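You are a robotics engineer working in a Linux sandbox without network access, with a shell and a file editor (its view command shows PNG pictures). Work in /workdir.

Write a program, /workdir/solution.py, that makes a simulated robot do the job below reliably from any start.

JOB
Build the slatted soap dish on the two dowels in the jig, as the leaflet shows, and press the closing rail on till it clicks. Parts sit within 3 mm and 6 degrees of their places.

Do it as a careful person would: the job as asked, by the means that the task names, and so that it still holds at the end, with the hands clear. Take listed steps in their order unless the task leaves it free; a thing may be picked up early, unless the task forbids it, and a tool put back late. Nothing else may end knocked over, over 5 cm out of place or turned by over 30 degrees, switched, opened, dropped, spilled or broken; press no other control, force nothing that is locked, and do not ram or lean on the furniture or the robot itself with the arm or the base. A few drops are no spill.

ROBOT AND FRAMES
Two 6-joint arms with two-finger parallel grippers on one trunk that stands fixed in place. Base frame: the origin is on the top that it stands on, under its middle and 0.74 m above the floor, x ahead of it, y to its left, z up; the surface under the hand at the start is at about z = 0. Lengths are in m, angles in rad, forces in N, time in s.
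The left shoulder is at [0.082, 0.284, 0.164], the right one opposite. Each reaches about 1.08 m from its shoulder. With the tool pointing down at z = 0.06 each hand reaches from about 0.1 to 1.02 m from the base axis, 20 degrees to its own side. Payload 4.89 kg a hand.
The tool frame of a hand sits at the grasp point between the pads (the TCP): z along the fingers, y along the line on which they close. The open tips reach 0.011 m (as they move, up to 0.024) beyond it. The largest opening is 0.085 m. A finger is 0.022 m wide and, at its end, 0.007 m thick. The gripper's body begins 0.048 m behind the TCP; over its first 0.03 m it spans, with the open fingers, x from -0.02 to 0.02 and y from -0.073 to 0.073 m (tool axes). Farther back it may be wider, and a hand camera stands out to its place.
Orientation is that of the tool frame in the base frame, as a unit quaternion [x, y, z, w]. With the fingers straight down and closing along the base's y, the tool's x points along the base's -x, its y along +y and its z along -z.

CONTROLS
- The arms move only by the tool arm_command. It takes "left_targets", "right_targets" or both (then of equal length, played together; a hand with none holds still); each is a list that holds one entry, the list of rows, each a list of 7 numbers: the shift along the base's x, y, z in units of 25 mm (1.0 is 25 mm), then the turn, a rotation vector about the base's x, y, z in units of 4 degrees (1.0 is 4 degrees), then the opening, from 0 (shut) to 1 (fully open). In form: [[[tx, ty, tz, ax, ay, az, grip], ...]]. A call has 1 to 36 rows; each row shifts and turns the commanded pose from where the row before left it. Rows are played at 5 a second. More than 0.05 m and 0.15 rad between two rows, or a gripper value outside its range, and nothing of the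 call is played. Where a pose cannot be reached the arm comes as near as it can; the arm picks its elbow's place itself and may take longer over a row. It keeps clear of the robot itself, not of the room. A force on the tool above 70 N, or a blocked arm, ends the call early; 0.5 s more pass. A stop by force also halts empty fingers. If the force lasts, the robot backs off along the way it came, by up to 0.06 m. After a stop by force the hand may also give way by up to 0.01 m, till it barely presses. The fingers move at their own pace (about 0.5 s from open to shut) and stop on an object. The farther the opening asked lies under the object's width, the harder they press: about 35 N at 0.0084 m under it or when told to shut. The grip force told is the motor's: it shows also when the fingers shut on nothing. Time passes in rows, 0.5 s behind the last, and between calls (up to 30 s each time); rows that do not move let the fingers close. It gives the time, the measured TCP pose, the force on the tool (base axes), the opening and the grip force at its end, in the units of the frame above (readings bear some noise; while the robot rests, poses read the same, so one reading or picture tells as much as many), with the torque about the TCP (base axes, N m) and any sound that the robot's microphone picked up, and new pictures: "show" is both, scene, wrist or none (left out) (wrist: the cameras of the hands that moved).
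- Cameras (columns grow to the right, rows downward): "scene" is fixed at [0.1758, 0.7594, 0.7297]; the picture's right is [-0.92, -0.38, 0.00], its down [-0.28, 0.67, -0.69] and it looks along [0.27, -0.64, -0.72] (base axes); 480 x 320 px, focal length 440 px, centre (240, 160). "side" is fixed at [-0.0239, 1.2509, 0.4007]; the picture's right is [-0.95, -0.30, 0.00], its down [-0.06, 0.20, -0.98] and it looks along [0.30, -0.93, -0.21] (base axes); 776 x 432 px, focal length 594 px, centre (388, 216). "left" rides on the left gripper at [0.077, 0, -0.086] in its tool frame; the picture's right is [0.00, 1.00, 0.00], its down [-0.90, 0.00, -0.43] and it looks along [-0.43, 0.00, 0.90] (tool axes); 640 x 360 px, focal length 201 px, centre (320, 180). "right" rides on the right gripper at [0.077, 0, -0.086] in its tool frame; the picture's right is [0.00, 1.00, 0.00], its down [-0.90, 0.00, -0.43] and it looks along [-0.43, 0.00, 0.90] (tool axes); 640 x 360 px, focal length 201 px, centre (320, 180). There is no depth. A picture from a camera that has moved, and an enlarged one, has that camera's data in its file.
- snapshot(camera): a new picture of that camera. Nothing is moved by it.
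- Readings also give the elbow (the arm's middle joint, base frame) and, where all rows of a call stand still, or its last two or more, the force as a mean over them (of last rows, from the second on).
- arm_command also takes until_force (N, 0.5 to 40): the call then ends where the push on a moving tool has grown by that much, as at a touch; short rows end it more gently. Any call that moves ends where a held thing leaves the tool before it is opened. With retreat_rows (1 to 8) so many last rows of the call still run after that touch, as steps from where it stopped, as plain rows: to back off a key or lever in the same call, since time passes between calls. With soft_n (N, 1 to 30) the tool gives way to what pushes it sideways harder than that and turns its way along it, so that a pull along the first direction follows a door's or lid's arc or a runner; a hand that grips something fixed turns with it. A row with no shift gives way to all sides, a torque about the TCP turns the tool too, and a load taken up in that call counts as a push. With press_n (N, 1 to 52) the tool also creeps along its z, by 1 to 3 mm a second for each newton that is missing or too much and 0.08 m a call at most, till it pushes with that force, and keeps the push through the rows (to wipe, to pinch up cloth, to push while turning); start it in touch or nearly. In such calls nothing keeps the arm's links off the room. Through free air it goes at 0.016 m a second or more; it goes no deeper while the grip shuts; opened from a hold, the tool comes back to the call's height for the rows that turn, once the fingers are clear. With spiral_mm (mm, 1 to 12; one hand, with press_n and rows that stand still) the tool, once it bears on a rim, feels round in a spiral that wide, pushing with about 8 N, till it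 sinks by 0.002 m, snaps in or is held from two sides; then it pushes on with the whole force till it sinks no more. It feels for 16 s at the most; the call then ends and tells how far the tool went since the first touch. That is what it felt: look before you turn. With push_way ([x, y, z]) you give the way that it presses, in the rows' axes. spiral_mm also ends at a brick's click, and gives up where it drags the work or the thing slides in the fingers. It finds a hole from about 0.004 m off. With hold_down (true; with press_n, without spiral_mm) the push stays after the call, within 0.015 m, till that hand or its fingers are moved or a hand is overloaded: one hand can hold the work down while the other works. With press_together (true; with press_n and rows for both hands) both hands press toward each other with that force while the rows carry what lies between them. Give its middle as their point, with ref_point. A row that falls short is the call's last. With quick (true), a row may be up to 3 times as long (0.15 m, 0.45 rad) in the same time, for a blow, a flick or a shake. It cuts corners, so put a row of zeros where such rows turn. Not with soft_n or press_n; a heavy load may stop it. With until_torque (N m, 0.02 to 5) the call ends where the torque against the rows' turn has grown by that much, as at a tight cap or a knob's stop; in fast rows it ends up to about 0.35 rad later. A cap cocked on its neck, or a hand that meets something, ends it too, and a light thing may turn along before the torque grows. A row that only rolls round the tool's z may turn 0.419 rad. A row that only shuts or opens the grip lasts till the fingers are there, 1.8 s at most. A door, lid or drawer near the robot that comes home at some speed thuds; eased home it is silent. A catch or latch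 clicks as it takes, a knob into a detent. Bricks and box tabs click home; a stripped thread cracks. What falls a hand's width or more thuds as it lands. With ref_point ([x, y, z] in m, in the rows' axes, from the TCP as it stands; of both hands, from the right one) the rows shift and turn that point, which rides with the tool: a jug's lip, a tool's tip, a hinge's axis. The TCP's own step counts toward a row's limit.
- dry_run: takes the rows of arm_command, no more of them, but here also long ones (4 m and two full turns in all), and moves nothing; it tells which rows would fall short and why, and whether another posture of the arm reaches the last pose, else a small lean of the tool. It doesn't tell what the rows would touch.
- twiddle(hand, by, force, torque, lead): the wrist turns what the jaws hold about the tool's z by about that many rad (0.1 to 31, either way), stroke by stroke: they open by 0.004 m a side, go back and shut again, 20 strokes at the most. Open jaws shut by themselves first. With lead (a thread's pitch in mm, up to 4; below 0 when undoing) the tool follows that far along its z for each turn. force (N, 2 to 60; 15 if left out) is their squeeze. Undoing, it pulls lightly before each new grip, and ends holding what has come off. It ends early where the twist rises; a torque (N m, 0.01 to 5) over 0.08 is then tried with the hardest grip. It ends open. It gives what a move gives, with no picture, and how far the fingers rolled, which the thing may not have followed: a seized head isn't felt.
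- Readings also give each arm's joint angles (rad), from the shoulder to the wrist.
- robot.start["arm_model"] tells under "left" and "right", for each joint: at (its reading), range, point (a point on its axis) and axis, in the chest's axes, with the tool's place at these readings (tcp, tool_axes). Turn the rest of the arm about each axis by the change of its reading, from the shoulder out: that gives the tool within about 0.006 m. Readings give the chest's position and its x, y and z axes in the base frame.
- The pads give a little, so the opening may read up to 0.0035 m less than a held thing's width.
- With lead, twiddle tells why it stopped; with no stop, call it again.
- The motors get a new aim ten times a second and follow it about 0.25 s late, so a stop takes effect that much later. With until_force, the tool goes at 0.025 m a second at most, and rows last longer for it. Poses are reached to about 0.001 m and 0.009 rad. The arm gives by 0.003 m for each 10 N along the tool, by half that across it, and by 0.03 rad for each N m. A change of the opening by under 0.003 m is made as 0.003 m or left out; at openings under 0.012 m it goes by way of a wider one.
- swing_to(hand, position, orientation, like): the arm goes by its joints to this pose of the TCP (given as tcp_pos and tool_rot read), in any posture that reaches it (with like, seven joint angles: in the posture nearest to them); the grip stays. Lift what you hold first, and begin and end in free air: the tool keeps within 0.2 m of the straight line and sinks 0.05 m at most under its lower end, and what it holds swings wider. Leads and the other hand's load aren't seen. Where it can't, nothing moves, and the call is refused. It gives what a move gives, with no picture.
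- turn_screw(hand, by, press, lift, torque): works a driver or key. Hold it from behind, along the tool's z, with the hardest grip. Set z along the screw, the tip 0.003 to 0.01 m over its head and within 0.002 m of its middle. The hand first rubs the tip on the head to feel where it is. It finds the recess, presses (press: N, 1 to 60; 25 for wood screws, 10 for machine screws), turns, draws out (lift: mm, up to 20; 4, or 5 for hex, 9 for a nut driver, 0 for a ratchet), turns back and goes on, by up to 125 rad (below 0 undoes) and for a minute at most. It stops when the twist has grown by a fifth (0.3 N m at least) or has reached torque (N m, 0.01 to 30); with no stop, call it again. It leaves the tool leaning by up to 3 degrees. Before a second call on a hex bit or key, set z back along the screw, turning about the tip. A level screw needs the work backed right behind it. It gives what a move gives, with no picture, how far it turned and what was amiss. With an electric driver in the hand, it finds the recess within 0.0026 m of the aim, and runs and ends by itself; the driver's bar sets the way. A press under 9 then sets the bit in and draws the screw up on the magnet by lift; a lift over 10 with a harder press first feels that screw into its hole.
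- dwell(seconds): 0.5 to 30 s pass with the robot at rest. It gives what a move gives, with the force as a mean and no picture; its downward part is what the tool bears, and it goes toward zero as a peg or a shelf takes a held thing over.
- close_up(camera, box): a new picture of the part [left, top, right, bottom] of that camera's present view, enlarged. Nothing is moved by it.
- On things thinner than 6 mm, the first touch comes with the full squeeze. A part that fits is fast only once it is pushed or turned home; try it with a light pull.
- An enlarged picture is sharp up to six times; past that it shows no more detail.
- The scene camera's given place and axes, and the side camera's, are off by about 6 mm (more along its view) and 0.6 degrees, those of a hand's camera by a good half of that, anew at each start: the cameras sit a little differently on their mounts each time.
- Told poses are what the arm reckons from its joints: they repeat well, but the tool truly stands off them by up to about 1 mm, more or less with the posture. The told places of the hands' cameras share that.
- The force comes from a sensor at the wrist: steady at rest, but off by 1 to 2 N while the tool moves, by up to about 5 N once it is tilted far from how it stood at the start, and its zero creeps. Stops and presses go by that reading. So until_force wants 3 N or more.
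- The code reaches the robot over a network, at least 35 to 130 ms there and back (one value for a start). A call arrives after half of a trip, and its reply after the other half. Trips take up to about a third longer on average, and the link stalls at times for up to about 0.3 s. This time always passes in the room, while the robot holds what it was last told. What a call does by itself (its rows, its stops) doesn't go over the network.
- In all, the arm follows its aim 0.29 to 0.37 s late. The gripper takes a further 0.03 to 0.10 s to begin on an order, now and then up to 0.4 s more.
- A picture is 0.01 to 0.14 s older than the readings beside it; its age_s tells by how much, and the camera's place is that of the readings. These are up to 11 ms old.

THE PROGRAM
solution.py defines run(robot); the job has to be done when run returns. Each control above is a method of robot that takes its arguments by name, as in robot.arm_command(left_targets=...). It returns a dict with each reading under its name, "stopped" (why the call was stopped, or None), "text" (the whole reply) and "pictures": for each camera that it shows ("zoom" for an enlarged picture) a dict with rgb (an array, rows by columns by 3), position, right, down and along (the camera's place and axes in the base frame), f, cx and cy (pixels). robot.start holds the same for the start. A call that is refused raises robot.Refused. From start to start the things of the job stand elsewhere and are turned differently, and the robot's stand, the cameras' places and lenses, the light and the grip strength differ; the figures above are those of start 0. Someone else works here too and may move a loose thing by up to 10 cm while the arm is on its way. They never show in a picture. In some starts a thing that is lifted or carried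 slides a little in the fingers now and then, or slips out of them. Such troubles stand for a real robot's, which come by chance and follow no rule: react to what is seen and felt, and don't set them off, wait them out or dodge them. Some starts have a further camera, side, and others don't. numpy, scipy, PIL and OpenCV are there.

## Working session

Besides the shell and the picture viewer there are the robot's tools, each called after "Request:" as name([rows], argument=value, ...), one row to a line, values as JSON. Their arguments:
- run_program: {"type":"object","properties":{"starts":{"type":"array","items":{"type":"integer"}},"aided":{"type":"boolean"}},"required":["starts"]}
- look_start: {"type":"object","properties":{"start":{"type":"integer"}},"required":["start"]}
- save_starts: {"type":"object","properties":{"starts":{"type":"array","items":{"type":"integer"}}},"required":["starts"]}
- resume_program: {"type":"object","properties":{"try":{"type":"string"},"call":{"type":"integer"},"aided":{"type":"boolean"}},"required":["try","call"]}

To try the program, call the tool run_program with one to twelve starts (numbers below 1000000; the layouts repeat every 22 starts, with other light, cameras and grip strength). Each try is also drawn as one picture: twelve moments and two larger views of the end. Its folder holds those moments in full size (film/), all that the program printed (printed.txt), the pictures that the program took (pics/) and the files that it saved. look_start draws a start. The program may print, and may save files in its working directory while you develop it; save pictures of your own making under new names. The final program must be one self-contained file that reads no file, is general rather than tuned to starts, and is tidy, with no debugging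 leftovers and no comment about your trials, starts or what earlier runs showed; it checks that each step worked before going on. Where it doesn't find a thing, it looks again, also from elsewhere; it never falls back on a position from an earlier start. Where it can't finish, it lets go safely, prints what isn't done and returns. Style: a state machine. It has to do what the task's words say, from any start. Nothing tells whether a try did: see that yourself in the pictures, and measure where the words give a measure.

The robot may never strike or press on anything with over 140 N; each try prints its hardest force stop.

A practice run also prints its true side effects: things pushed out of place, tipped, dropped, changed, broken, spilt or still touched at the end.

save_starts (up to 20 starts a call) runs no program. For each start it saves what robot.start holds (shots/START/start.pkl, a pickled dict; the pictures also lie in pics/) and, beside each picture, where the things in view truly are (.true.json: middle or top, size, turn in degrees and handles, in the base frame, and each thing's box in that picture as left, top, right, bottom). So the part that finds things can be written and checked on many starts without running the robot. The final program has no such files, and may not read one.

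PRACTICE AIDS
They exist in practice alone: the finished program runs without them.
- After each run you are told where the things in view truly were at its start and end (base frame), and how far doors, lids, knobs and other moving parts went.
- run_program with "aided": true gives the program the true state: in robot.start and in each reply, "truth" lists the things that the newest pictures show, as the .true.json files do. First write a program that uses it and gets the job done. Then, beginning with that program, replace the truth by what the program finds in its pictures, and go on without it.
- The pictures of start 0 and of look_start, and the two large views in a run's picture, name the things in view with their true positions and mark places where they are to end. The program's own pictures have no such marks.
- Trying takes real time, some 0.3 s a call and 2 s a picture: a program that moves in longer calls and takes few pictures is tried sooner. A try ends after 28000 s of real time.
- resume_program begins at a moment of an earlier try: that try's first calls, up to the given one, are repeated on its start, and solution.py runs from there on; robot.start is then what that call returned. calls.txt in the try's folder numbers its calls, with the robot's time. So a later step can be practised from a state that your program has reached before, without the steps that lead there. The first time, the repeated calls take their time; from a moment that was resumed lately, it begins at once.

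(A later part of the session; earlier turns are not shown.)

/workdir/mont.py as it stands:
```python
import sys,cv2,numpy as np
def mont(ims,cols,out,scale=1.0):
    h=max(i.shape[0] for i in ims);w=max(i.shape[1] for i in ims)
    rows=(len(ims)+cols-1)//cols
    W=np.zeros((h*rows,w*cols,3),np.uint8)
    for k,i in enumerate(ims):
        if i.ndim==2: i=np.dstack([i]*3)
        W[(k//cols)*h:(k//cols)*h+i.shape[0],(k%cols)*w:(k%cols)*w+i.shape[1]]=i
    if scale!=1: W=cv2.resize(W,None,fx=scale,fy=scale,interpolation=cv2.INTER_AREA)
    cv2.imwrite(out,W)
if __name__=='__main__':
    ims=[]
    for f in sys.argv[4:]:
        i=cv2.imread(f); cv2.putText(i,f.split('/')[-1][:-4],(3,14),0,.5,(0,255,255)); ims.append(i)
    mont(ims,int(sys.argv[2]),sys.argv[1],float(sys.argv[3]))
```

```bash
cd /workdir && cat src/f_room.py src/g_build.py
```

```text
# ---------------------------------------------------------------- room for the hand

def block(low, high, spacing=0.008):
    """Points that fill a box."""
    axes = [np.linspace(a, b, int(np.ceil((b - a) / spacing)) + 1) for a, b in zip(low, high)]
    return np.stack(np.meshgrid(*axes), -1).reshape(-1, 3)


def hand_shape(opening):
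    """Points on the fingers, body, camera and wrist of the hand, in its tool frame."""
    pad, half = PAD_HALF_WIDTH, opening / 2
    finger = np.vstack([block((-pad, half, 0.004), (pad, half + 0.007, TIP_REACH), 0.005),
                        block((-pad, half, -0.018), (pad, half + 0.016, 0.004)),
                        block((-0.016, half, -PALM), (0.016, half + 0.032, -0.018))])
    body = block((-0.020, -0.070, -0.078), (0.020, 0.070, -PALM))
    wrist = [circle(radius, z) for z in np.arange(-0.078, -0.32, -0.012) for radius in (0.025, 0.045 if z > -0.17 else 0.062)]
    return np.vstack([finger, finger * [1, -1, 1], body, block(CAMERA_AT - 0.026, CAMERA_AT + 0.026), *wrist])


def paint(heights, corners):
    """Raises a height map to the top of a solid over its footprint."""
    footprint = heights.copy()
    cv2.fillConvexPoly(footprint, cv2.convexHull(cells(corners)), float(corners[:, 2].max()))
    np.maximum(heights, footprint, out=heights)


def jig_solids(jig):
    """The jig, and the room that the dish takes up in it."""
    return [jig.place(box(JIG_SIZE) + (JIG_SIZE[2] / 2 - BASE_TOP) * UP),
            jig.place(box((*SIZE["rail"][:2], DOWEL_LENGTH)) + DOWEL_LENGTH / 2 * UP)]


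class Room:
    """What stands on the table besides the kit. Whatever is not seen to be clear counts as a steep hill."""

    MARGINS = (0.002, 0.006, 0.012, 0.020)

    def __init__(self):
        self.clear = np.zeros(GRID.shape[:2], bool)
        self.robot = (np.linalg.norm(GRID - ARM_BASE[:2], axis=2) < 0.2) | (np.linalg.norm(GRID, axis=2) < 0.13)
        self.levels = []

    def note(self, view, table, solids):
        """Marks as clear what a view shows as bare table or as one of the given solids."""
        known = np.zeros(table.shape, np.uint8)
        for corners in solids:
            cv2.fillConvexPoly(known, cv2.convexHull(np.round(view.camera.project(corners)).astype(np.int32)), 1)
        table, known = from_above(view, 0.0, table, known)
        self.clear |= (table > 0.5) | (cv2.dilate(known, disc(0.012)) > 0.5)

    def was_clear(self, xy):
        column, row = cells(xy)
        return bool(self.clear[row, column])

    def furnish(self, solids):
        """Builds the height map from the hills and the given solids, widened by each of the margins."""
        clutter = cv2.morphologyEx((~self.clear & ~self.robot).astype(np.uint8), cv2.MORPH_OPEN, disc(0.004))
        depth = cv2.distanceTransform(clutter, cv2.DIST_L2, 3) * CELL
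        heights = np.where(clutter > 0, np.minimum(0.03 + 1.7 * depth, 0.28), -1.0).astype(np.float32)
        for corners in solids:
            paint(heights, corners)
        self.levels = [cv2.dilate(heights, disc(margin)) for margin in self.MARGINS]

    def clearance(self, points):
        """How many of the margins the points keep."""
        columns, rows = np.clip(cells(points), 0, np.array(GRID.shape[1::-1]) - 1).T
        return sum(bool(np.all(points[:, 2] > level[rows, columns] + margin / 3))
                   for level, margin in zip(self.levels, self.MARGINS))


@dataclass
class Grasp:
    """A way to take a part: the hand's yaw and pitch, and how far along a bar from its middle the pads close."""
    part: Body
    yaw: float
    pitch: float = 0.0
    offset: float = 0.0

    @property
    def width(self):
        return np.ptp(self.part.corners() @ heading(self.yaw + np.pi / 2))

    @property
    def opening(self):
        return self.width + 0.013

    @property
    def is_square(self):
        """Whether the part can go onto the dowels as it is held."""
        return self.part.is_flat and self.pitch == 0 and abs(self.offset) < 0.012

    @property
    def pose(self):
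        """The pose in which the pads' lower corners are just clear of what the part lies on."""
        pose = Pose(self.part.pos + self.offset * heading(self.yaw), self.yaw, self.pitch)
        pose = pose.at_height(self.part.corners()[:, 2].min() + 0.002 + PAD_HALF_WIDTH * abs(np.sin(self.pitch)))
        pose = pose.shifted(-TIP_REACH * pose.rot[:, 2])
        return replace(pose, yaw=wrap(self.yaw, pose.neutral_yaw))

    def following(self, part):
        """The same grasp on the part as it is now seen."""
        if part.kind == "ring" and part.is_flat:
            return replace(self, part=part)
        return replace(self, part=part, yaw=wrap(part.yaw, self.yaw, np.pi))


def way_in(pose):
    """The poses through which the hand comes down to a pose on the table: one at travel height, then one to look from."""
    if pose.pitch == 0:
        return [pose.at_height(TRAVEL_Z)]
    near = pose.shifted(0.03 * UP - 0.05 * pose.rot[:, 2])
    outward = (near.pos - ARM_BASE) * [1, 1, 0]
    return [near.shifted(outward * max(0.3 / np.linalg.norm(outward) - 1, 0)).at_height(TRAVEL_Z + 0.01), near]


def grasps_on(part):
    """All the ways of taking a part that the wrist's range allows."""
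    if part.kind == "ring":
        yaws = np.arange(24) * np.pi / 12 if part.is_flat else (part.yaw, part.yaw + np.pi)
        ways = [(pitch, 0.0) for pitch in (0, 0.3, 0.5, 0.75)]
    else:
        yaws = part.yaw, part.yaw + np.pi
        ways = [(0, offset) for offset in (0.0, 0.009, -0.009, 0.04)]
        ways += [(0.3, 0.04), (0.5, 0.04), (0.75, 0.04), (0.75, 0.052), (1.0, 0.052), (1.2, 0.052)]
    grasps = [Grasp(part, yaw, pitch, offset) for yaw in yaws for pitch, offset in ways]
    return [grasp for grasp in grasps if is_within_range(grasp.pose)]


def is_within_range(pose):
    """A quick test of the wrist's turn and of its distance from the arm's base."""
    wrist = pose.pos - 0.2 * pose.rot[:, 2] - ARM_BASE
    return abs(pose.yaw - pose.neutral_yaw) < 2.8 and 0.23 < np.hypot(*wrist[:2]) < 0.8


# ---------------------------------------------------------------- the job

class State(Enum):
    MAKE_ROOM = auto()
    SURVEY = auto()
    MEASURE_JIG = auto()
    CHOOSE = auto()
    APPROACH = auto()
    PICK_UP = auto()
    SET_DOWN = auto()
    AIM = auto()
    THREAD = auto()
    PRESS = auto()
    RELEASE = auto()
    RECOVER = auto()
    FINISH = auto()
    DONE = auto()


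SURVEY_POSES = [Pose(np.array([0.335, 0.12, 0.31]), 0.0, 0.44), Pose(np.array([0.39, 0.12, 0.32]), 0.0, 0.22),
                Pose(np.array([0.43, 0.12, 0.33]), 0.0, -0.08)]
SURVEY_FRAMES = [(40, 15, 360, 195), (280, 15, 600, 195)]
SURVEY_SHIFTS = [(0, 0, 0), (0, -0.13, -0.03), (0.03, 0.13, -0.03), (0.02, -0.3, 0.03), (0.1, 0.05, 0.1)]
# Views of the jig (degrees): the hand's yaw and pitch, and the slant of the line of sight.
JIG_VIEWS = [(90, 0, 8), (0, 30, -5), (0, -15, 38), (0, 0, 20), (-45, 10, 10), (-150, 0, 12), (-90, 25, -12), (-90, 0, 8)]
MAX_ATTEMPTS = 14
CRAMP_COST = (20, 3, 1, 0.3, 0)


class Builder:
    """Picks up the parts in the leaflet's order with the left hand and threads them onto the dowels."""

    def __init__(self, robot):
        self.robot = robot
        self.hand = Hand(robot, "left")
        self.room = Room()
        self.parts = []
        self.jig = None
        self.jig_measured = False
        self.step = 0
        self.pressed = False
        self.attempts = 0
        self.surveys = 0
        self.tried = []
        self.grasp = None
        self.held = None
        self.way_out = []

    def run(self):
        state = State.MAKE_ROOM
        while state is not State.DONE:
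            try:
                state = getattr(self, state.name.lower())()
            except (Setback, self.robot.Refused) as setback:
                print(f"{state.name.lower()}, part {self.step + 1}: {setback}")
                self.attempts += 1
                state = State.DONE if state is State.FINISH else State.RECOVER
            if self.attempts > MAX_ATTEMPTS and state is not State.DONE:
                state = State.FINISH

    # What is to be built.

    @property
    def kind(self):
        return LEAFLET_ORDER[self.step]

    def seat(self, step):
        """Where the part of a step belongs."""
        kind = LEAFLET_ORDER[step]
        layer, place = divmod(step, 3)
        below = layer * (SIZE["ring"][2] + SIZE["slat"][2]) + (SIZE["ring"][2] if kind != "ring" else 0.0)
        along = (-DOWEL_OFFSET, DOWEL_OFFSET, 0.0)[place]
        return Body(kind, self.jig.place([along, 0.0, below + SIZE[kind][2] / 2]), self.jig.rot)

    def furnish_without(self, part):
        self.room.furnish(jig_solids(self.jig) + [other.corners() for other in self.parts if other is not part])

    def forget(self, part):
        self.parts = [other for other in self.parts if other is not part]

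    def leave_table(self):
        """Goes back up to travel height the way the hand came down."""
        if self.way_out:
            self.hand.move(*self.way_out)
        elif self.hand.pos[2] < TRAVEL_Z - 0.005:
            self.hand.move(self.hand.pose.at_height(TRAVEL_Z))
        self.way_out = []

    def is_holding(self):
        return self.held is not None and self.hand.width > 0.004

    def see_held(self, reaches):
        """Fits the held part in a new picture, starting from where it is thought to sit in the fingers."""
        hand = self.hand
        view = hand.look(hand.into_base_frame(self.held).corners(), 0.008)
        part = hand.into_base_frame(self.held)

        def between_pads(points):
            return np.abs((points - hand.pos) @ hand.rot[:, 1] - self.held.pos[1]) < 0.0062

        def trace(view, body, reach):
            return trace_part(view, body, reach, between_pads if part.kind == "ring" else None)

        freedom = ON_TABLE[:2] if part.kind == "ring" else UPRIGHT * [1, 1, 0.02, 1, 1, 1]
        return hand.into_tool_frame(fit(part, [view], trace, freedom, reaches))

    # The states.

    def make_room(self):
        """Lifts both hands and puts the right one out of the way."""
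        other = Hand(self.robot, "right")
        other.move(other.pose.at_height(0.38), Pose(np.array([0.35, -0.7, 0.38]), -0.8))
        return State.SURVEY

    def survey(self):
        """Looks the table over for the parts that are still needed, from elsewhere each time one is missing."""
        hand = self.hand
        if self.surveys >= len(SURVEY_SHIFTS):
            print(f"no {self.kind if self.jig else 'jig'} can be found or reached")
            return State.FINISH
        hand.move(hand.pose.at_height(max(hand.pos[2], 0.3)))
        views = []
        for pose in SURVEY_POSES:
            hand.travel(pose.shifted(SURVEY_SHIFTS[self.surveys]))
            views += [hand.picture(frame) for frame in SURVEY_FRAMES]
        self.surveys += 1
        tables = [bare_table(view) for view in views]
        if not self.jig_measured:
            jigs = [jig for view, table in zip(views, tables) for jig in find_jigs(view, table)]
            self.jig = max(jigs, key=lambda jig: jig.support, default=None)
            if self.jig is None:
                return State.SURVEY
        parts = [part for view, table in zip(views, tables)
                 for part in find_parts(view, table, SIZE, self.room.was_clear)]
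        self.parts = [part for part in distinct(parts) if not self.is_on_jig(part)]
        for view, table in zip(views, tables):
            self.room.note(view, table, jig_solids(self.jig) + [part.corners() for part in self.parts])
        return State.CHOOSE if self.jig_measured else State.MEASURE_JIG

    def is_on_jig(self, part):
        return np.all(np.abs((part.pos - self.jig.pos) @ self.jig.rot)[:2] < np.array(JIG_SIZE[:2]) / 2)

    def measure_jig(self):
        """Views the jig from several sides, which gives both its pose and how the camera sits on the hand."""
        hand, jig = self.hand, self.jig
        outline = np.vstack([jig.place(base_solid()), *(jig.place(dowel_solid(s)) for s in (-1, 1))])
        views = []
        for yaw, pitch, slant in np.radians(JIG_VIEWS):
            pose = Pose(jig.pos + 0.04 * UP, yaw, pitch)
            pose = pose.shifted(0.2 * (np.cos(slant) * UP - np.sin(slant) * heading(yaw)) - pose.rot @ CAMERA_AT)
            hand.travel(pose.at_height(max(pose.pos[2], TRAVEL_Z)))
            views.append(hand.look(outline, 0.006))
        mount, jig = calibrate(views, jig)
        if jig.support < 0.7:
            raise Setback("the views of the jig do not agree")
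        jig.pos[2] = BASE_TOP
        hand.mount, self.jig, self.jig_measured = mount, jig, True
        return State.CHOOSE

    def choose(self):
        """Finds the easiest grasp on any part of the kind that comes next."""
        hand = self.hand
        start = hand.pose
        options = []
        for part in (part for part in self.parts if part.kind == self.kind):
            self.furnish_without(part)
            tried = [old for old in self.tried if np.linalg.norm(old.part.pos - part.pos) < 0.015]
            for grasp in grasps_on(part):
                pose = grasp.pose
                cost = CRAMP_COST[self.room.clearance(hand_shape(grasp.opening) @ pose.rot.T + pose.pos)]
                cost += 4 * (not grasp.is_square) + 3 * grasp.pitch + 30 * abs(grasp.offset) + 3 * (1 - part.support)
                cost += 0.2 * abs(pose.yaw - start.yaw) + 2 * np.linalg.norm(part.pos - self.jig.pos)
                cost += sum(2 + 3 * (abs(wrap(old.yaw - grasp.yaw)) < 0.5 and old.pitch == grasp.pitch) for old in tried)
                options.append((cost, grasp))
        for _, grasp in sorted(options, key=lambda option: option[0])[:150]:
            gate, *way = way_in(grasp.pose)
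            if hand.can_reach([*route(start, gate), *way, grasp.pose]):
                self.grasp = grasp
                self.tried.append(grasp)
                self.attempts += 1
                return State.APPROACH
        return State.SURVEY

    def approach(self):
        """Goes to the part and looks whether it still lies there."""
        hand, grasp = self.hand, self.grasp
        gate, *way = way_in(grasp.pose)
        hand.opening = grasp.opening
        hand.travel(gate)
        if way:
            self.way_out = [gate]
            hand.move(*way)
        part = identify(hand.look(grasp.part.corners(), 0.025), self.kind, grasp.part.pos, grasp.part.yaw)
        if part is None or part.support < 0.6:
            raise Setback(f"the {self.kind} is not where it was seen")
        self.forget(grasp.part)
        self.parts.append(part)
        self.grasp = grasp.following(part)
        if part.is_flat == grasp.part.is_flat and abs(self.grasp.yaw - grasp.yaw) < 0.15:
            return State.PICK_UP
        self.tried.pop()
        self.leave_table()
        return State.CHOOSE

    def pick_up(self):
        """Takes the part, checks its width and sees how it sits in the fingers."""
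        hand, grasp = self.hand, self.grasp
        pose = grasp.pose
        self.way_out = way_in(pose)[::-1]
        hand.move(pose.at_height(pose.pos[2] + grasp.part.corners()[:, 2].max() + 0.010))
        if hand.feel(pose.pos - hand.pos, 6):
            raise Setback("the fingers met something on their way down")
        hand.set_opening(0.0)
        if not -0.0035 < hand.width - grasp.width < 0.0015:
            hand.set_opening(max(grasp.opening, hand.width + 0.008))
            raise Setback(f"the fingers did not close on the {self.kind}")
        self.forget(grasp.part)
        self.held = hand.into_tool_frame(grasp.part)
        self.held.pos[1] = 0.0
        if grasp.is_square:
            self.held = self.see_held((0.004, 0.002, 0.001, 0.0005))
            if self.held.support < 0.5:
                hand.set_opening(grasp.opening)
                raise Setback(f"the {self.kind} does not sit squarely in the fingers")
        self.leave_table()
        self.surveys = 0
        return State.AIM if grasp.is_square else State.SET_DOWN

    def set_down(self):
        """Lays the held part flat on a free spot, from where it can be taken squarely."""
        hand, held = self.hand, self.held
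        start = hand.pose
        pitch = self.grasp.pitch if self.grasp.part.is_flat else 1.0
        self.furnish_without(None)
        shape = np.vstack([hand_shape(self.grasp.opening), held.place(block(*box(SIZE[held.kind])[[0, -1]]))])
        spots = GRID[::10, ::10][self.room.clear[::10, ::10]]
        spots = spots[(np.linalg.norm(spots - ARM_BASE[:2], axis=1) > 0.31) & (np.linalg.norm(spots, axis=1) > 0.2)
                      & (np.linalg.norm(spots - self.jig.pos[:2], axis=1) < 0.3)]
        options = []
        for yaw in start.yaw + np.array([0, -0.6, 0.6, -1.2, 1.2]):
            rot = Pose(start.pos, yaw, pitch).rot
            points = shape @ rot.T
            for spot in spots:
                pose = Pose(np.array([*(spot - (rot @ held.pos)[:2]), -points[:, 2].min()]), yaw, pitch)
                cost = CRAMP_COST[self.room.clearance(points + pose.pos)]
                options.append((cost + 4 * np.linalg.norm(pose.pos - start.pos) + 0.3 * abs(yaw - start.yaw), pose))
        for _, pose in sorted(options, key=lambda option: option[0])[:60]:
            above = pose.at_height(TRAVEL_Z + 0.01)
            if is_within_range(pose) and hand.can_reach([*route(start, above), pose]):
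                break
        else:
            print(f"there is no room to put the {held.kind} down")
            return State.FINISH
        hand.travel(above)
        self.way_out = [above]
        hand.move(pose.shifted(0.025 * UP))
        hand.feel(pose.pos - hand.pos, 4, 0.003)
        part = hand.into_base_frame(held)
        hand.set_opening(self.grasp.opening)
        self.held = None
        self.parts.append(replace(resting(part.kind, part.pos, part.yaw), support=1.0))
        self.leave_table()
        return State.CHOOSE

    def seated_pose(self):
        """The pose of the tool that puts the held part in its place."""
        seat = self.seat(self.step)
        pose = Pose(seat.pos)
        if seat.kind != "ring":
            pose.yaw = seat.yaw
            pose.yaw += wrap(seat.yaw - replace(self.held, rot=pose.rot @ self.held.rot).yaw, 0.0, np.pi)
        return pose.shifted(-pose.rot @ self.held.pos)

    def aim(self):
        """Carries the part to just beside the dowels and looks whether it has slid in the fingers."""
        hand = self.hand
        aside = (0.012 if self.kind == "ring" else -0.05) * heading(0.0)
        hand.travel(self.seated_pose().shifted(aside).at_height(TRAVEL_Z))
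        if not self.is_holding():
            raise Setback(f"the {self.kind} has slipped out")
        seen = self.see_held((0.002, 0.001, 0.0005))
        if seen.support < 0.55 or np.abs(seen.corners() - self.held.corners()).max() > 0.0006:
            print(f"the {self.kind} has slid in the fingers")
            return State.SET_DOWN
        return State.THREAD

    def thread(self):
        """Feels the part onto the dowels and carries it down as far as the hand can go."""
        hand = self.hand
        seated, axis = self.seated_pose(), self.jig.rot[:, 2]
        entry = seated.shifted((DOWEL_TOP + 0.003 - self.seat(self.step).corners()[:, 2].min()) * axis)
        hand.move(entry.at_height(TRAVEL_Z))
        hand.settle(entry.pos, entry.rot)
        if hand.feel(-0.008 * axis, 16, 0.001) and hand.pos[2] > entry.pos[2] - 0.0065:
            self.attempts += 1
            self.leave_table()
            return State.AIM
        if self.kind == "rail":
            return State.RELEASE
        lowest = max(seated.pos[2], DOWEL_TOP - PALM + 0.003 if self.kind == "ring" else 0.0)
        hand.feel((lowest - 0.001 - hand.pos[2]) * axis, 16)
        if hand.pos[2] > lowest + 0.002:
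            raise Setback(f"the {self.kind} does not go down to its place")
        return State.RELEASE

    def release(self):
        """Lets go and draws the hand up clear of the dowels."""
        self.hand.set_opening(self.grasp.opening)
        self.held = None
        self.step += 1
        self.attempts, self.tried = 0, []
        self.leave_table()
        return State.CHOOSE if self.step < len(LEAFLET_ORDER) else State.PRESS

    def press(self):
        """Presses the closing rail on with the shut fingertips till it clicks, and checks how high it then stands."""
        hand = self.hand
        seat = self.seat(len(LEAFLET_ORDER) - 1)
        home = seat.corners()[:, 2].max() + TIP_REACH
        above = Pose(seat.pos, seat.yaw).at_height(home + 0.02)
        hand.move(above)
        hand.set_opening(0.0)
        if not hand.feel(-0.023 * UP, 5, 0.002):
            raise Setback("the fingertips find no rail on the dowels")
        for force in (25, 38, 50):
            hand.play([hand.row()] * 10, press_n=force)
            self.pressed = hand.heard_click and hand.pos[2] < home + 0.0025
            if self.pressed:
                break
        hand.move(above)
        return State.FINISH

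    def recover(self):
        """Gets the hand up and empty after a setback."""
        if self.is_holding() and self.hand.opening == 0:
            self.leave_table()
            return State.SET_DOWN
        self.held = None
        self.leave_table()
        return State.SURVEY if self.step < len(LEAFLET_ORDER) else State.PRESS

    def finish(self):
        """Leaves the hands empty and clear, and tells what is not done."""
        hand = self.hand
        if self.step < len(LEAFLET_ORDER):
            print("not put on: " + ", ".join(LEAFLET_ORDER[self.step:]))
        print("the soap dish is built" if self.pressed else "not done: the closing rail has not clicked home")
        hand.move(hand.pose.at_height(0.3))
        return State.DONE


def run(robot):
    Builder(robot).run()
```

```bash
cd /workdir && cat dev/hook_dev.py dev/hook_probe.py dev/load.py dev/mkres.py; ls dev runs
```

```text
# ---- dev hooks (not part of the final program)
import builtins, pickle, traceback, time as _time
_LOG = open('log.txt', 'w'); _REC = []
def _log(*a):
    builtins.print(*a, file=_LOG, flush=True)
def print(*a):
    _log('PRINT', *a); builtins.print(*[str(x)[:160] for x in a])
np.set_printoptions(precision=2, suppress=True, linewidth=200)
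def _b(p):
    return None if p is None else '%s %s yaw %.1f tilt %.1f sup %.2f' % (p.kind, np.round(p.pos * 1e3, 2), np.degrees(p.yaw), np.degrees(np.arccos(min(1, abs(p.rot[2, 2])))), p.support)
class _Spy:
    def __init__(s, robot): s._r = robot; s.start = robot.start; s.Refused = robot.Refused; s.n = 0; s.last = robot.start
    def __getattr__(s, name):
        f = getattr(s._r, name)
        def call(**k):
            r = f(**k); s.n += 1
            if name == 'arm_command':
                h = 'left' if 'left_targets' in k else 'right'; s.last = r
                extra = {a: b for a, b in k.items() if a not in (h + '_targets', 'show')}
                t = r['text']; snd = [l for l in t.split('\n') if l.startswith('heard')]
                _log('  #%d t%.1f %s n=%d' % (s.n, r['time'], h[0], len(k[h + '_targets'][0])), extra or '', np.array(r[h + '_tcp_pos']) * 1e3, 'F', r[h + '_force'], 'w', r[h + '_grip_width'], (r['stopped'] or '')[:110], snd or '')
            elif name == 'dry_run':
                if not r['text'].startswith('every'): _log('  #%d dry' % s.n, r['text'][:110].replace('\n', ' '))
            elif name == 'close_up':
                p = dict(r['pictures']['zoom']); _log('  #%d pic %d' % (s.n, len(_REC)))
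                _REC.append(dict(n=s.n, state=_STATE[0], pic=p, box=k['box'], read={a: b for a, b in s.last.items() if a not in ('pictures', 'truth', 'arm_model')}))
            return r
        return call
_STATE = [None]; _T0 = _time.time()
def _wrap_state(name):
    f = getattr(Builder, name)
    def g(self):
        _STATE[0] = (name, self.step, self.held, self.grasp, self.hand.mount, self.jig)
        _log('==', name, 'step', self.step, 'att', self.attempts)
        try:
            return f(self)
        finally:
            if name == 'survey': _log('   jig', _b(self.jig)); [_log('   ', _b(p)) for p in self.parts]
            if name == 'measure_jig': _log('   jig', _b(self.jig), 'mount', self.hand.mount[:3] * 1e3, np.degrees(self.hand.mount[3:]))
            if name in ('choose', 'approach') and self.grasp: _log('   ', _b(self.grasp.part), 'yaw %.0f pitch %.2f off %.3f' % (np.degrees(self.grasp.pose.yaw), self.grasp.pitch, self.grasp.offset))
    setattr(Builder, name, g)
for _s in State:
    if _s is not State.DONE: _wrap_state(_s.name.lower())
_see = Builder.see_held
def _see2(self, *a, **k):
    r = _see(self, *a, **k); _log('    held', _b(self.held), '-> seen', _b(r)); return r
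Builder.see_held = _see2
_settle = Hand.settle
def _settle2(self, pos, rot):
    _settle(self, pos, rot); _log('    settle err', (pos - self.pos) * 1e3, np.degrees(turn_between(rot, self.rot)))
Hand.settle = _settle2
def run(robot):
    b = Builder(_Spy(robot))
    try:
        b.run()
    except Exception:
        print(traceback.format_exc()[-150:]); _log(traceback.format_exc())
    finally:
        _log('END t', b.hand.reading['time'], 'step', b.step, 'pressed', b.pressed, 'real', round(_time.time() - _T0))
        for r in _REC:
            r['pic']['rgb'] = None
            n, st, held, g, mount, jig = r['state']
            d = lambda x: None if x is None else dict(x.__dict__)
            r['state'] = dict(name=n, step=st, held=d(held), part=d(g.part) if g else None, mount=mount, jig=d(jig))
        pickle.dump(_REC, open('rec.pkl', 'wb'))

def run(robot):
    b=Builder(_Spy(robot)); h=b.hand; h.mount=ST['mount']; b.jig=ST['jig']; b.held=ST['held']; b.step=ST['step']; h.opening=0.0
    rng=np.random.default_rng(1); out=[]
    for _ in range(8): h.picture([300,170,340,190]) if _<1 else None
    h.offset=h.pos-h.reading['left_tcp_pos']
    seat=b.seat(b.step); axis=b.jig.rot[:,2]
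    tip=b.jig.place([-DOWEL_OFFSET,0,DOWEL_LENGTH])
    def tipnow():
        h.move(b.seated_pose().shifted(np.array([.012,0,0])).at_height(TRAVEL_Z))
        v=h.look(np.array([tip,tip-.01*UP,h.pos-.02*UP]),.006)
        j=fit(b.jig,[v],lambda a,c,d:trace_jig(a,c,d,.075),ON_TABLE[:2],(.002,.001,.0005)); _log('TIP',(j.pos-b.jig.pos)*1e3,j.support)
    tipnow()
    for k in range(44):
        seated=b.seated_pose()
        entry=seated.shifted((DOWEL_TOP+0.003-seat.corners()[:,2].min())*axis)
        a=rng.uniform(0,6.28); r=1.5e-3*np.sqrt(rng.uniform())
        h.move(replace(entry.shifted(np.array([.008*np.cos(k),.008*np.sin(k),0])),yaw=rng.uniform(-.15,.15)),entry.shifted(r*heading(a)))
        held=b.see_held((.001,.0005)); p=h.into_base_frame(b.held); z0=p.pos[2]-.005-DOWEL_TOP; h0=h.pos.copy(); f0=h.force
        hit=h.feel(-(z0+.006)*axis,3.5,.0005)
        _log('PROBE',k,((p.pos-tip)*1e3)[:2],'hit',hit,'depth %.1f'%((h0[2]-h.pos[2]-z0)*1e3),'F',h.force-f0,'moved',((h.pos-h0)*1e3)[:2],'held',(held.pos-b.held.pos)*1e3,'w',h.width)
        h.feel((h0[2]-h.pos[2]+.001)*UP,6,.002)
        if k%11==10: tipnow()
import pickle,glob,time,sys
sys.path.insert(0,'/workdir')
from mont import mont
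for _f in sorted(glob.glob('/workdir/src/[a-y]_*.py')): exec(compile(open(_f).read(),_f,'exec'))
np.set_printoptions(precision=2,suppress=True,linewidth=150)
def recs(run):
    R=pickle.load(open(f'/workdir/runs/{run}/rec.pkl','rb'))
    F=sorted(glob.glob(f'/workdir/runs/{run}/pics/*_zoom.png'),key=lambda f:int(f.split('/')[-1].split('_')[0]))
    for r,f in zip(R,F):
        r['file']=f; st=r['state']
        for k in ('held','part','jig'): st[k]=Body(**st[k]) if st[k] else None
    return R
def view_of(r):
    p=dict(r['pic']); p['rgb']=cv2.imread(r['file'])[...,::-1].copy()
    return View(p,r['state']['mount'])
def hand_of(r):
    class Rb: start=r['read']
    h=Hand(Rb,'left'); h.mount=r['state']['mount']
    p=r['pic']; h.rot=Rotation.from_matrix(np.column_stack([p['right'],p['down'],p['along']])@CAMERA_AXES.T).as_matrix(); h.pos=p['position']-h.rot@CAMERA_AT
    return h
def draw(r,v,bodies=(),edges=None,text=''):
    im=cv2.imread(r['file'])
    for b,c in zip(bodies,[(0,255,0),(255,0,255),(255,255,0)]*20):
        if b is None: continue
        px=v.camera.project(b.corners()); cv2.polylines(im,[np.round(px[hull_of(px)]*16).astype(np.int32)],True,c,1,cv2.LINE_AA,4)
    if edges is not None:
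        for f,c in zip(edges.found,edges.clear): cv2.circle(im,tuple(int(x) for x in np.round(f)),1,(0,255,255) if c else (0,0,255),-1)
    cv2.putText(im,text,(3,14),0,.5,(0,255,255)); return im
# usage: mkres.py run pic_index  -> prints python defining STATE for a resumed program
import sys,pickle,numpy as np
R=pickle.load(open(f'/workdir/runs/{sys.argv[1]}/rec.pkl','rb')); r=R[int(sys.argv[2])]; st=r['state']
def B(d): return 'None' if d is None else 'Body(%r,np.array(%r),np.array(%r),%r)'%(d['kind'],np.asarray(d['pos']).tolist(),np.asarray(d['rot']).tolist(),float(d['support']))
print('\n# call',r['n'],st['name'])
print('ST=dict(step=%d,held=%s,part=%s,jig=%s,mount=np.array(%r))'%(st['step'],B(st['held']),B(st['part']),B(st['jig']),np.asarray(st['mount']).tolist()))
dev:
cases.py
e1.py
e2.py
e3.py
e4.py
e5.py
e6.py
e7.py
hook_dev.py
hook_probe.py
lib0.py
load.py
mkres.py
t_cal.py
t_col.py
t_find.py
t_shape.py
t_shape2.py
t_shape3.py
t_tab.py
t_x.py

runs:
003_start0
004_start0
005_start0
006_start6
007_start6
008_start6
009_start0
009_start1
009_start10
009_start11
009_start2
009_start3
009_start4
009_start5
009_start6
009_start7
009_start8
009_start9
010_start8
011_start0
012_start0
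013_start1
013_start2
013_start3
013_start4
013_start5
013_start6
014_start0
```

```bash
cd /workdir && for s in 1 2 3 5; do echo "--- start $s"; awk '/^== thread/{p=1} /^== (release|aim|recover|choose)/{p=0} p' runs/013_start$s/log.txt | grep -E "==|settle|until" | cut -c1-170 | awk '/^==/{h=$0; next} /settle/{s=$0; next} {if (index($0,"force stop")||index($0,"grown")||index($0,"stopped")||length($0)>120) print h " | " s " | " $0}' | cut -c1-260; done
```

```text
--- start 1
--- start 2
--- start 3
== thread step 9 att 1 |     settle err [0.01 0.33 0.68] [ 0.11  0.11 -0.23] |   #236 t380.8 l n=8 {'until_force': 16} [277.6 209.7 102.3] F [0.1, -0.6, 2.2] w 0.0144 stopped in row 8 (left hand): the force on the tool changed by as much as was aske
--- start 5
== thread step 6 att 1 |     settle err [0.62 0.63 1.47] [ 0.23 -0.11 -0.11] |   #161 t247.5 l n=11 {'until_force': 16} [227.2 109.9 125.4] F [0.4, -0.5, -0.9] w 0.0148 stopped in row 5 (left hand): the force on the tool changed by as much as was as
```

```bash
cd /workdir && awk '/^== thread/{p=1} /^== (release|aim|recover|choose)/{p=0} p' runs/013_start3/log.txt | cut -c1-200 | head -90
```

```text
== thread step 0 att 1
  #38 t64.4 l n=1  [277.7 210.4 150. ] F [0.8, -0.1, 0.2] w 0.0159  
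  #39 t65.6 l n=2  [278.  210.4 140.8] F [0.2, -0.1, 0.7] w 0.0159  
    settle err [-0.39 -0.32 -1.14] [ 0.   -0.11  0.23]
  #40 t68.0 l n=8 {'until_force': 16} [277.6 210.1 132.5] F [0.3, 0.2, 0.7] w 0.0159  
  #41 t71.6 l n=14 {'until_force': 16} [277.6 210.2  65.4] F [0.1, 0.0, 0.5] w 0.0159  
== thread step 1 att 1
  #54 t91.9 l n=1  [278.3 130.2 149. ] F [0.8, -0.1, 0.2] w 0.0159  
  #55 t93.0 l n=2  [278.8 130.1 139.8] F [0.5, 0.0, 0.9] w 0.0159  
  #56 t94.3 l n=2  [277.9 129.8 139.7] F [0.3, 0.1, 0.7] w 0.0159  
    settle err [ 0.05  0.37 -0.33] [-0.11  0.11 -0.23]
  #57 t96.7 l n=8 {'until_force': 16} [277.4 130.  132.1] F [0.3, 0.0, 0.9] w 0.0159  
  #58 t100.2 l n=14 {'until_force': 16} [278.1 129.7  64.8] F [0.2, -0.4, 0.6] w 0.0159  
== thread step 2 att 3
  #103 t166.8 l n=2  [278.3 170.8 149.9] F [0.1, -0.9, 0.3] w 0.0189  
  #104 t167.9 l n=2  [278.2 170.8 141.4] F [0.4, -0.7, 0.6] w 0.0189  
    settle err [ 0.03 -0.01 -0.94] [ 0.16  0.32 -0.16]
  #105 t170.4 l n=8 {'until_force': 16} [277.9 170.8 133.3] F [0.1, -0.7, 0.5] w 0.0189  
  #106 t174.4 l n=16 {'until_force': 16} [278.7 170.8  56.1] F [-0.1, -0.5, 4.3] w 0.0189  
== thread step 3 att 1
  #119 t196.0 l n=1  [277.2 209.4 149.9] F [0.7, -0.5, 0.0] w 0.0159  
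  #120 t197.2 l n=2  [278.  210.9 141.3] F [0.1, -0.6, 0.5] w 0.0159  
  #121 t198.4 l n=2  [278.4 210.3 141.2] F [0.1, -0.6, 0.4] w 0.0159  
    settle err [-0.38 -0.21 -0.64] [ 0.11 -0.11 -0.11]
  #122 t200.8 l n=8 {'until_force': 16} [278.4 210.  133. ] F [0.3, -0.5, 0.8] w 0.0159  
  #123 t204.4 l n=14 {'until_force': 16} [278.7 209.9  64.5] F [0.4, -0.4, 0.5] w 0.0159  
== thread step 4 att 1
  #136 t223.0 l n=1  [278.8 129.9 149.8] F [0.7, -0.3, 0.0] w 0.0159  
  #137 t224.2 l n=2  [278.7 130.5 139.1] F [0.5, -0.5, 0.7] w 0.0159  
    settle err [ 0.28 -0.51  0.19] [ 0.34  0.23 -0.11]
  #138 t226.6 l n=8 {'until_force': 16} [278.9 129.9 131.1] F [0.3, -0.9, 0.8] w 0.0159  
  #139 t230.2 l n=14 {'until_force': 16} [279.2 129.8  65.6] F [0.4, -0.5, 0.7] w 0.0159  
== thread step 5 att 1
  #152 t251.0 l n=2  [278.8 170.3 150.8] F [-0.5, -0.4, 0.6] w 0.0189  
  #153 t252.2 l n=2  [277.6 169.5 140.9] F [0.1, -0.5, 0.7] w 0.0189  
  #154 t253.4 l n=2  [278.8 170.  141. ] F [0.1, -0.6, 0.6] w 0.0189  
    settle err [-0.47 -0.04  0.23] [0.08 0.24 0.04]
  #155 t255.8 l n=8 {'until_force': 16} [278.3 170.1 132.5] F [0.3, -0.5, 0.7] w 0.0189  
  #156 t258.9 l n=12 {'until_force': 16} [278.9 169.6  74.5] F [-0.1, -1.1, 2.4] w 0.0189  
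== thread step 6 att 1
  #169 t281.3 l n=1  [278.7 210.7 150.1] F [0.9, -0.7, 0.1] w 0.0156  
  #170 t282.4 l n=2  [278.2 209.5 140.6] F [0.6, -0.7, 0.5] w 0.0156  
    settle err [ 0.23  0.49 -0.93] [ 0.23  0.11 -0.11]
  #171 t284.9 l n=8 {'until_force': 16} [278.3 209.6 132.2] F [0.2, -0.6, 0.5] w 0.0156  
  #172 t287.8 l n=11 {'until_force': 16} [278.7 209.8  81.4] F [-0.2, -0.1, 3.4] w 0.0159  
== thread step 7 att 1
  #185 t304.8 l n=1  [278.4 129.8 149.6] F [0.7, -1.0, 0.3] w 0.0147  
  #186 t305.9 l n=2  [278.7 129.6 140.6] F [0.3, -0.7, 0.6] w 0.0147  
    settle err [-0.09  0.47 -0.29] [ 0.34  0.34 -0.23]
  #187 t308.3 l n=8 {'until_force': 16} [278.6 129.6 132.4] F [0.5, -0.8, 0.8] w 0.0147  
  #188 t311.3 l n=11 {'until_force': 16} [278.7 129.6  82.4] F [0.2, -0.8, 0.9] w 0.0147  
== thread step 8 att 2
  #216 t348.5 l n=2  [278.5 169.4 150.8] F [-0.2, -0.6, 0.5] w 0.0189  
  #217 t349.7 l n=2  [278.6 169.  139.9] F [0.3, -0.6, 0.8] w 0.0189  
    settle err [-0.37  0.29  0.27] [ 0.08  0.08 -0.14]
  #218 t352.1 l n=8 {'until_force': 16} [278.2 169.1 131.7] F [0.5, -0.7, 1.1] w 0.0189  
  #219 t354.7 l n=9 {'until_force': 16} [278.5 168.8  91.3] F [0.3, -1.0, 2.1] w 0.0189  
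== thread step 9 att 1
  #232 t373.4 l n=1  [277.4 210.1 150. ] F [0.9, -1.0, 0.4] w 0.0159  
  #233 t374.6 l n=2  [276.6 210.7 138.5] F [0.8, -0.9, 0.8] w 0.0159  
  #234 t375.8 l n=2  [277.1 209.7 138.7] F [0.7, -0.8, 0.7] w 0.0159  
    settle err [0.01 0.33 0.68] [ 0.11  0.11 -0.23]
  #235 t378.1 l n=8 {'until_force': 16} [277.3 209.6 134. ] F [0.3, 0.7, 9.2] w 0.0159  
  #236 t380.8 l n=8 {'until_force': 16} [277.6 209.7 102.3] F [0.1, -0.6, 2.2] w 0.0144 stopped in row 8 (left hand): the force on the tool changed by as much as was asked; the commanded pose now li 
PRINT thread, part 10: the ring does not go down to its place
== thread step 9 att 5
  #268 t428.9 l n=1  [278.9 210.1 149.8] F [0.9, -0.7, 0.4] w 0.0156  
  #269 t430.1 l n=2  [278.5 210.2 139.6] F [0.6, -0.8, 0.9] w 0.0156  
    settle err [ 0.03 -0.14  0.04] [ 0.11 -0.34 -0.23]
  #270 t432.5 l n=8 {'until_force': 16} [278.5 210.2 131.7] F [0.6, -0.6, 0.6] w 0.0156  
  #271 t434.6 l n=7 {'until_force': 16} [278.4 210.   99.1] F [0.4, -0.7, 1.1] w 0.0156  
== thread step 10 att 1
  #285 t458.2 l n=1  [278.6 130.6 149.9] F [1.0, -0.9, 0.6] w 0.0159  
  #286 t459.4 l n=2  [278.7 130.2 140.5] F [0.5, -0.5, 1.1] w 0.0159  
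    settle err [-0.26 -0.06 -0.86] [ 0.11 -0.11 -0.11]
  #287 t461.8 l n=8 {'until_force': 16} [278.5 130.4 131.8] F [0.3, -0.5, 0.9] w 0.0159  
  #288 t464.0 l n=7 {'until_force': 16} [278.7 130.1  99.2] F [0.4, -0.9, 0.8] w 0.0159  
== thread step 11 att 2
  #316 t499.3 l n=2  [278.2 171.1 150.2] F [-0.3, -0.7, 0.6] w 0.0189  
  #317 t500.5 l n=2  [278.  169.5 141.6] F [0.5, -0.7, 0.8] w 0.0189  
  #318 t501.7 l n=2  [278.4 171.  141.7] F [0.4, -0.8, 0.6] w 0.0189  
    settle err [-0.07 -0.58 -0.9 ] [ 0.   -0.16 -0.23]
  #319 t504.1 l n=8 {'until_force': 16} [278.4 171.  133.7] F [0.1, -0.4, 0.6] w 0.0189  
  #320 t505.9 l n=5 {'until_force': 16} [277.9 170.6 109.7] F [0.3, -0.7, 0.9] w 0.0189  
== thread step 12 att 1
  #333 t524.8 l n=1  [277.8 210.  149.7] F [0.9, -0.6, 0.8] w 0.0156  
  #334 t526.0 l n=2  [278.  210.  140.2] F [0.5, -0.7, 0.8] w 0.0156  
    settle err [-0.06  0.13 -0.03] [ 0.23  0.34 -0.11]
  #335 t528.4 l n=8 {'until_force': 16} [277.9 209.9 131.8] F [0.6, -0.5, 1.1] w 0.0156  
  #336 t529.7 l n=3 {'until_force': 16} [278.3 209.7 117.7] F [0.4, -0.6, 0.9] w 0.0156  
```

```bash
cd /workdir && awk '/^== thread/{p=1} /^== (release|aim|recover|choose)/{p=0} p' runs/013_start5/log.txt | cut -c1-200 | sed -n 1,120p
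```

```text
== thread step 0 att 1
  #38 t61.5 l n=1  [227.9 110.7 149.8] F [0.3, 0.0, -0.9] w 0.0155  
  #39 t62.7 l n=2  [227.8 110.8 140.4] F [0.4, -0.3, -0.2] w 0.0155  
    settle err [ 0.06 -0.34 -0.63] [ 0.   -0.23 -0.23]
  #40 t65.5 l n=9 {'until_force': 16} [228.  110.8 132.6] F [-0.1, -0.3, -0.6] w 0.0155  
  #41 t69.1 l n=14 {'until_force': 16} [227.8 110.9  65. ] F [0.4, 0.1, -0.2] w 0.0155  
== thread step 1 att 1
  #54 t89.1 l n=1  [228.3  30.5 150.1] F [0.7, -0.2, -0.1] w 0.0159  
  #55 t90.3 l n=2  [226.5  30.9 140.1] F [0.3, 0.4, -0.6] w 0.0159  
  #56 t91.4 l n=2  [227.6  30.8 139.9] F [0.6, -0.1, -0.9] w 0.0159  
    settle err [ 0.13 -0.41  0.42] [ 0.11  0.11 -0.23]
  #57 t94.0 l n=9 {'until_force': 16} [227.7  30.7 132. ] F [0.2, -0.4, -0.4] w 0.0159  
  #58 t97.6 l n=14 {'until_force': 16} [227.9  30.7  64.4] F [-0.1, 0.2, -0.7] w 0.0159  
== thread step 2 att 1
  #73 t115.0 l n=2  [228.2  69.7 149.6] F [0.3, 0.6, -0.7] w 0.0189  
  #74 t116.2 l n=2  [228.2  69.9 140.5] F [-0.3, 0.0, -0.3] w 0.0189  
    settle err [ 0.01  0.03 -0.9 ] [-0.16  0.    0.19]
  #75 t118.8 l n=9 {'until_force': 16} [228.2  69.9 131.9] F [0.5, -0.8, -0.6] w 0.0189  
  #76 t122.8 l n=16 {'until_force': 16} [228.8  69.7  55.4] F [0.4, 0.3, 1.2] w 0.0189  
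== thread step 3 att 1
  #89 t144.1 l n=1  [227.9 110.9 150. ] F [0.5, 0.0, -0.6] w 0.0159  
  #90 t145.3 l n=2  [228.  110.8 140.1] F [0.8, 0.1, 0.0] w 0.0159  
    settle err [-0.37 -0.4   0.23] [0.23 0.11 0.23]
  #91 t147.9 l n=9 {'until_force': 16} [228.1 111.  132.2] F [0.1, -0.2, -0.2] w 0.0159  
  #92 t151.5 l n=14 {'until_force': 16} [228.3 110.4  64.4] F [-0.2, 0.5, -0.6] w 0.0159  
== thread step 4 att 1
  #105 t170.0 l n=1  [227.8  30.3 150.2] F [0.5, -0.1, -0.5] w 0.0159  
  #106 t171.2 l n=2  [227.6  30.6 139.9] F [0.4, 0.4, -0.2] w 0.0159  
    settle err [-0.08 -0.25  0.11] [ 0.   -0.23 -0.11]
  #107 t173.8 l n=9 {'until_force': 16} [227.8  30.3 132.1] F [0.9, -0.4, -0.2] w 0.0159  
  #108 t177.3 l n=14 {'until_force': 16} [228.3  30.1  65. ] F [0.7, 0.1, -0.1] w 0.0159  
== thread step 5 att 2
  #140 t213.2 l n=2  [228.3  70.5 149.8] F [0.8, 0.3, -0.3] w 0.0189  
  #141 t214.3 l n=2  [228.3  70.3 139.7] F [0.6, -0.3, -0.7] w 0.0189  
    settle err [-0.26 -0.05  0.39] [-0.    0.16  0.02]
  #142 t216.9 l n=9 {'until_force': 16} [228.4  70.4 131.7] F [0.6, 0.0, -0.4] w 0.0189  
  #143 t220.1 l n=12 {'until_force': 16} [228.5  70.4  73.6] F [0.7, 0.0, 0.7] w 0.0189  
== thread step 6 att 1
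  #156 t239.8 l n=1  [228.2 111.  149.9] F [0.2, -0.4, -0.1] w 0.0155  
  #157 t241.0 l n=2  [228.2 110.  142.2] F [0.4, 0.4, -0.3] w 0.0155  
  #158 t242.2 l n=2  [228.4 109.8 139.4] F [0.5, 0.1, -0.1] w 0.0155  
  #159 t243.3 l n=2  [227.1 109.8 139.1] F [0.5, 0.8, -0.4] w 0.0155  
    settle err [0.62 0.63 1.47] [ 0.23 -0.11 -0.11]
  #160 t245.9 l n=9 {'until_force': 16} [227.3 109.5 135.7] F [0.4, 1.6, 10.7] w 0.0152  
  #161 t247.5 l n=11 {'until_force': 16} [227.2 109.9 125.4] F [0.4, -0.5, -0.9] w 0.0148 stopped in row 5 (left hand): the force on the tool changed by as much as was asked; the commanded pose now li
PRINT thread, part 7: the ring does not go down to its place
== thread step 6 att 3
  #179 t272.1 l n=1  [228.4 110.8 150.1] F [0.5, 0.2, -0.3] w 0.0148  
  #180 t273.2 l n=2  [228.4 110.6 139.8] F [0.0, -0.3, -0.4] w 0.0148  
    settle err [-0.26 -0.19 -0.02] [0.23 0.11 0.  ]
  #181 t275.8 l n=9 {'until_force': 16} [228.7 110.2 131.6] F [0.4, 0.0, -0.2] w 0.0148  
  #182 t278.8 l n=11 {'until_force': 16} [228.4 109.9  81.5] F [0.3, -0.4, 0.2] w 0.0148  
== thread step 7 att 1
  #195 t296.2 l n=1  [227.8  29.9 149.9] F [0.9, 0.0, -0.1] w 0.0155  
  #196 t297.4 l n=2  [227.6  31.  140.9] F [0.8, -0.2, -0.8] w 0.0155  
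  #197 t298.5 l n=2  [227.8  29.9 140.8] F [0.6, -0.2, -0.5] w 0.0155  
    settle err [-0.1   0.35 -0.61] [ 0.   -0.34  0.  ]
  #198 t301.1 l n=9 {'until_force': 16} [227.9  30.  132.2] F [0.6, 0.1, -0.8] w 0.0155  
  #199 t304.1 l n=11 {'until_force': 16} [227.2  29.5  82.1] F [1.0, 0.9, 0.6] w 0.0155  
== thread step 8 att 2
  #226 t337.5 l n=2  [228.4  70.3 149.8] F [0.3, -0.3, -0.9] w 0.0192  
  #227 t338.8 l n=2  [228.3  70.1 140.2] F [0.8, 0.2, -0.2] w 0.0192  
    settle err [-0.19  0.09 -0.  ] [-0.08  0.08  0.12]
  #228 t341.4 l n=9 {'until_force': 16} [228.2  69.9 131.6] F [0.2, 0.4, 0.4] w 0.0189  
  #229 t344.0 l n=9 {'until_force': 16} [228.6  69.8  91.7] F [0.2, 0.6, 0.0] w 0.0189  
== thread step 9 att 1
  #242 t364.7 l n=1  [229.3 110.8 150.5] F [0.7, -0.2, -0.5] w 0.0159  
  #243 t365.9 l n=2  [228.3 110.4 139.5] F [0.1, -0.1, -0.7] w 0.0159  
    settle err [ 0.28 -0.09 -0.18] [0.11 0.11 0.23]
  #244 t368.5 l n=9 {'until_force': 16} [228.5 110.4 131.2] F [0.2, 0.0, -0.8] w 0.0159  
  #245 t370.6 l n=7 {'until_force': 16} [228.6 110.1  98.6] F [0.2, -0.1, 1.2] w 0.0159  
== thread step 10 att 1
  #258 t387.0 l n=1  [228.6  31.3 149.6] F [1.2, -0.1, -0.3] w 0.0159  
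  #259 t388.1 l n=2  [228.7  29.7 139.7] F [0.1, 0.6, -0.2] w 0.0159  
  #260 t389.3 l n=2  [228.7  30.7 140.1] F [0.4, 0.6, 0.1] w 0.0159  
    settle err [-0.29 -0.33 -0.42] [ 0.11  0.34 -0.23]
  #261 t391.9 l n=9 {'until_force': 16} [229.   30.3 132. ] F [0.5, 0.0, 0.2] w 0.0159  
  #262 t394.1 l n=7 {'until_force': 16} [228.6  30.7  99.1] F [0.6, 0.0, 0.9] w 0.0159  
== thread step 11 att 1
  #285 t424.5 l n=2  [227.3  62.3 150. ] F [0.9, 0.5, -0.3] w 0.0189  
  #286 t425.6 l n=2  [228.4  62.2 140.6] F [0.2, 0.4, -0.8] w 0.0189  
    settle err [-0.22 -0.05 -0.67] [ 0.24  0.08 -0.11]
  #287 t428.2 l n=9 {'until_force': 16} [228.4  62.5 131.7] F [0.4, 0.2, -0.7] w 0.0189  
  #288 t430.0 l n=5 {'until_force': 16} [228.5  62.1 109.3] F [0.0, -0.1, 0.4] w 0.0189  
== thread step 12 att 1
  #301 t447.5 l n=1  [227.6 109.6 149.2] F [0.6, -0.4, -0.9] w 0.0159  
  #302 t448.7 l n=2  [227.4 110.7 140.9] F [0.3, 0.1, -0.1] w 0.0159  
    settle err [-0.05 -0.38 -0.97] [0.23 0.34 0.23]
  #303 t451.2 l n=9 {'until_force': 16} [227.6 110.6 132.7] F [0.2, -0.2, -0.2] w 0.0159  
  #304 t452.8 l n=4 {'until_force': 16} [227.7 110.4 117.3] F [0.3, 0.5, -0.6] w 0.0159  
== thread step 13 att 2
  #332 t491.0 l n=1  [227.2  30.5 150.4] F [0.4, 0.5, -0.3] w 0.0148  
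  #333 t492.2 l n=2  [227.1  30.5 139.1] F [0.6, -0.5, -0.1] w 0.0148  
    settle err [ 0.34 -0.12  0.53] [-0.11 -0.34  0.23]
  #334 t494.8 l n=9 {'until_force': 16} [227.5  30.5 131. ] F [0.2, 0.2, -0.3] w 0.0148  
  #335 t496.1 l n=3 {'until_force': 16} [227.3  30.6 116.8] F [0.5, 0.4, 0.4] w 0.0148  
== thread step 14 att 2
  #364 t532.2 l n=2  [228.2  71.1 149.6] F [0.3, -0.2, -1.5] w 0.0259  
  #365 t533.3 l n=2  [227.9  69.8 139.6] F [0.1, 0.1, -0.6] w 0.0259  
  #366 t534.5 l n=2  [227.9  71.  139.6] F [-0.5, -0.2, -0.7] w 0.0259  
    settle err [ 0.41 -0.42 -0.01] [-0.08 -0.08 -0.03]
  #367 t537.1 l n=9 {'until_force': 16} [227.9  70.7 131.9] F [0.3, -0.6, -0.1] w 0.0259  
```

```bash
cd /workdir && grep -nE "PRINT|END|heard" runs/013_start4/log.txt | cut -c1-220; echo; n=$(grep -n "70 N\|above 70\|force on the tool was\|force on the tool passed" runs/013_start4/log.txt | head -1 | cut -d: -f1); echo $n; grep -nE "PRINT|END|heard" runs/013_start6/log.txt | cut -c1-220
```

```text
229:PRINT the slat has slid in the fingers
233:PRINT set_down, part 6: stopped in row 3 (left hand): the held thing left the tool; the commanded pose is now the measured one
428:  #274 t382.6 l n=24  [273.   34.8 149.8] F [0.1, 0.2, 0.5] w 0.0 stopped in row 12 (left hand): the held thing left the tool; the commanded pose is now the measured one ['heard: thud']
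429:PRINT aim, part 11: stopped in row 12 (left hand): the held thing left the tool; the commanded pose is now the measured one
511:PRINT the slat has slid in the fingers
535:PRINT the slat has slid in the fingers
559:PRINT the slat has slid in the fingers
583:PRINT the slat has slid in the fingers
607:PRINT the slat has slid in the fingers
631:PRINT the slat has slid in the fingers
673:PRINT the slat has slid in the fingers
697:PRINT the slat has slid in the fingers
739:PRINT the slat has slid in the fingers
904:PRINT approach, part 14: stopped in row 11 (left hand): the force on the tool passed its limit at 92 N (the readings are from after the stop); the commanded pose is now the measured one
927:PRINT approach, part 14: the ring is not where it was seen
930:PRINT no ring can be found or reached
936:PRINT not put on: ring, rail
937:PRINT not done: the closing rail has not clicked home
939:END t 846.0 step 13 pressed False real 1125

902
34:PRINT measure_jig, part 1: stopped in row 14 (left hand): the arm was blocked; the commanded pose is now the measured one
568:PRINT no rail can be found or reached
573:PRINT not put on: rail
574:PRINT not done: the closing rail has not clicked home
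576:END t 505.4 step 14 pressed False real 813
```

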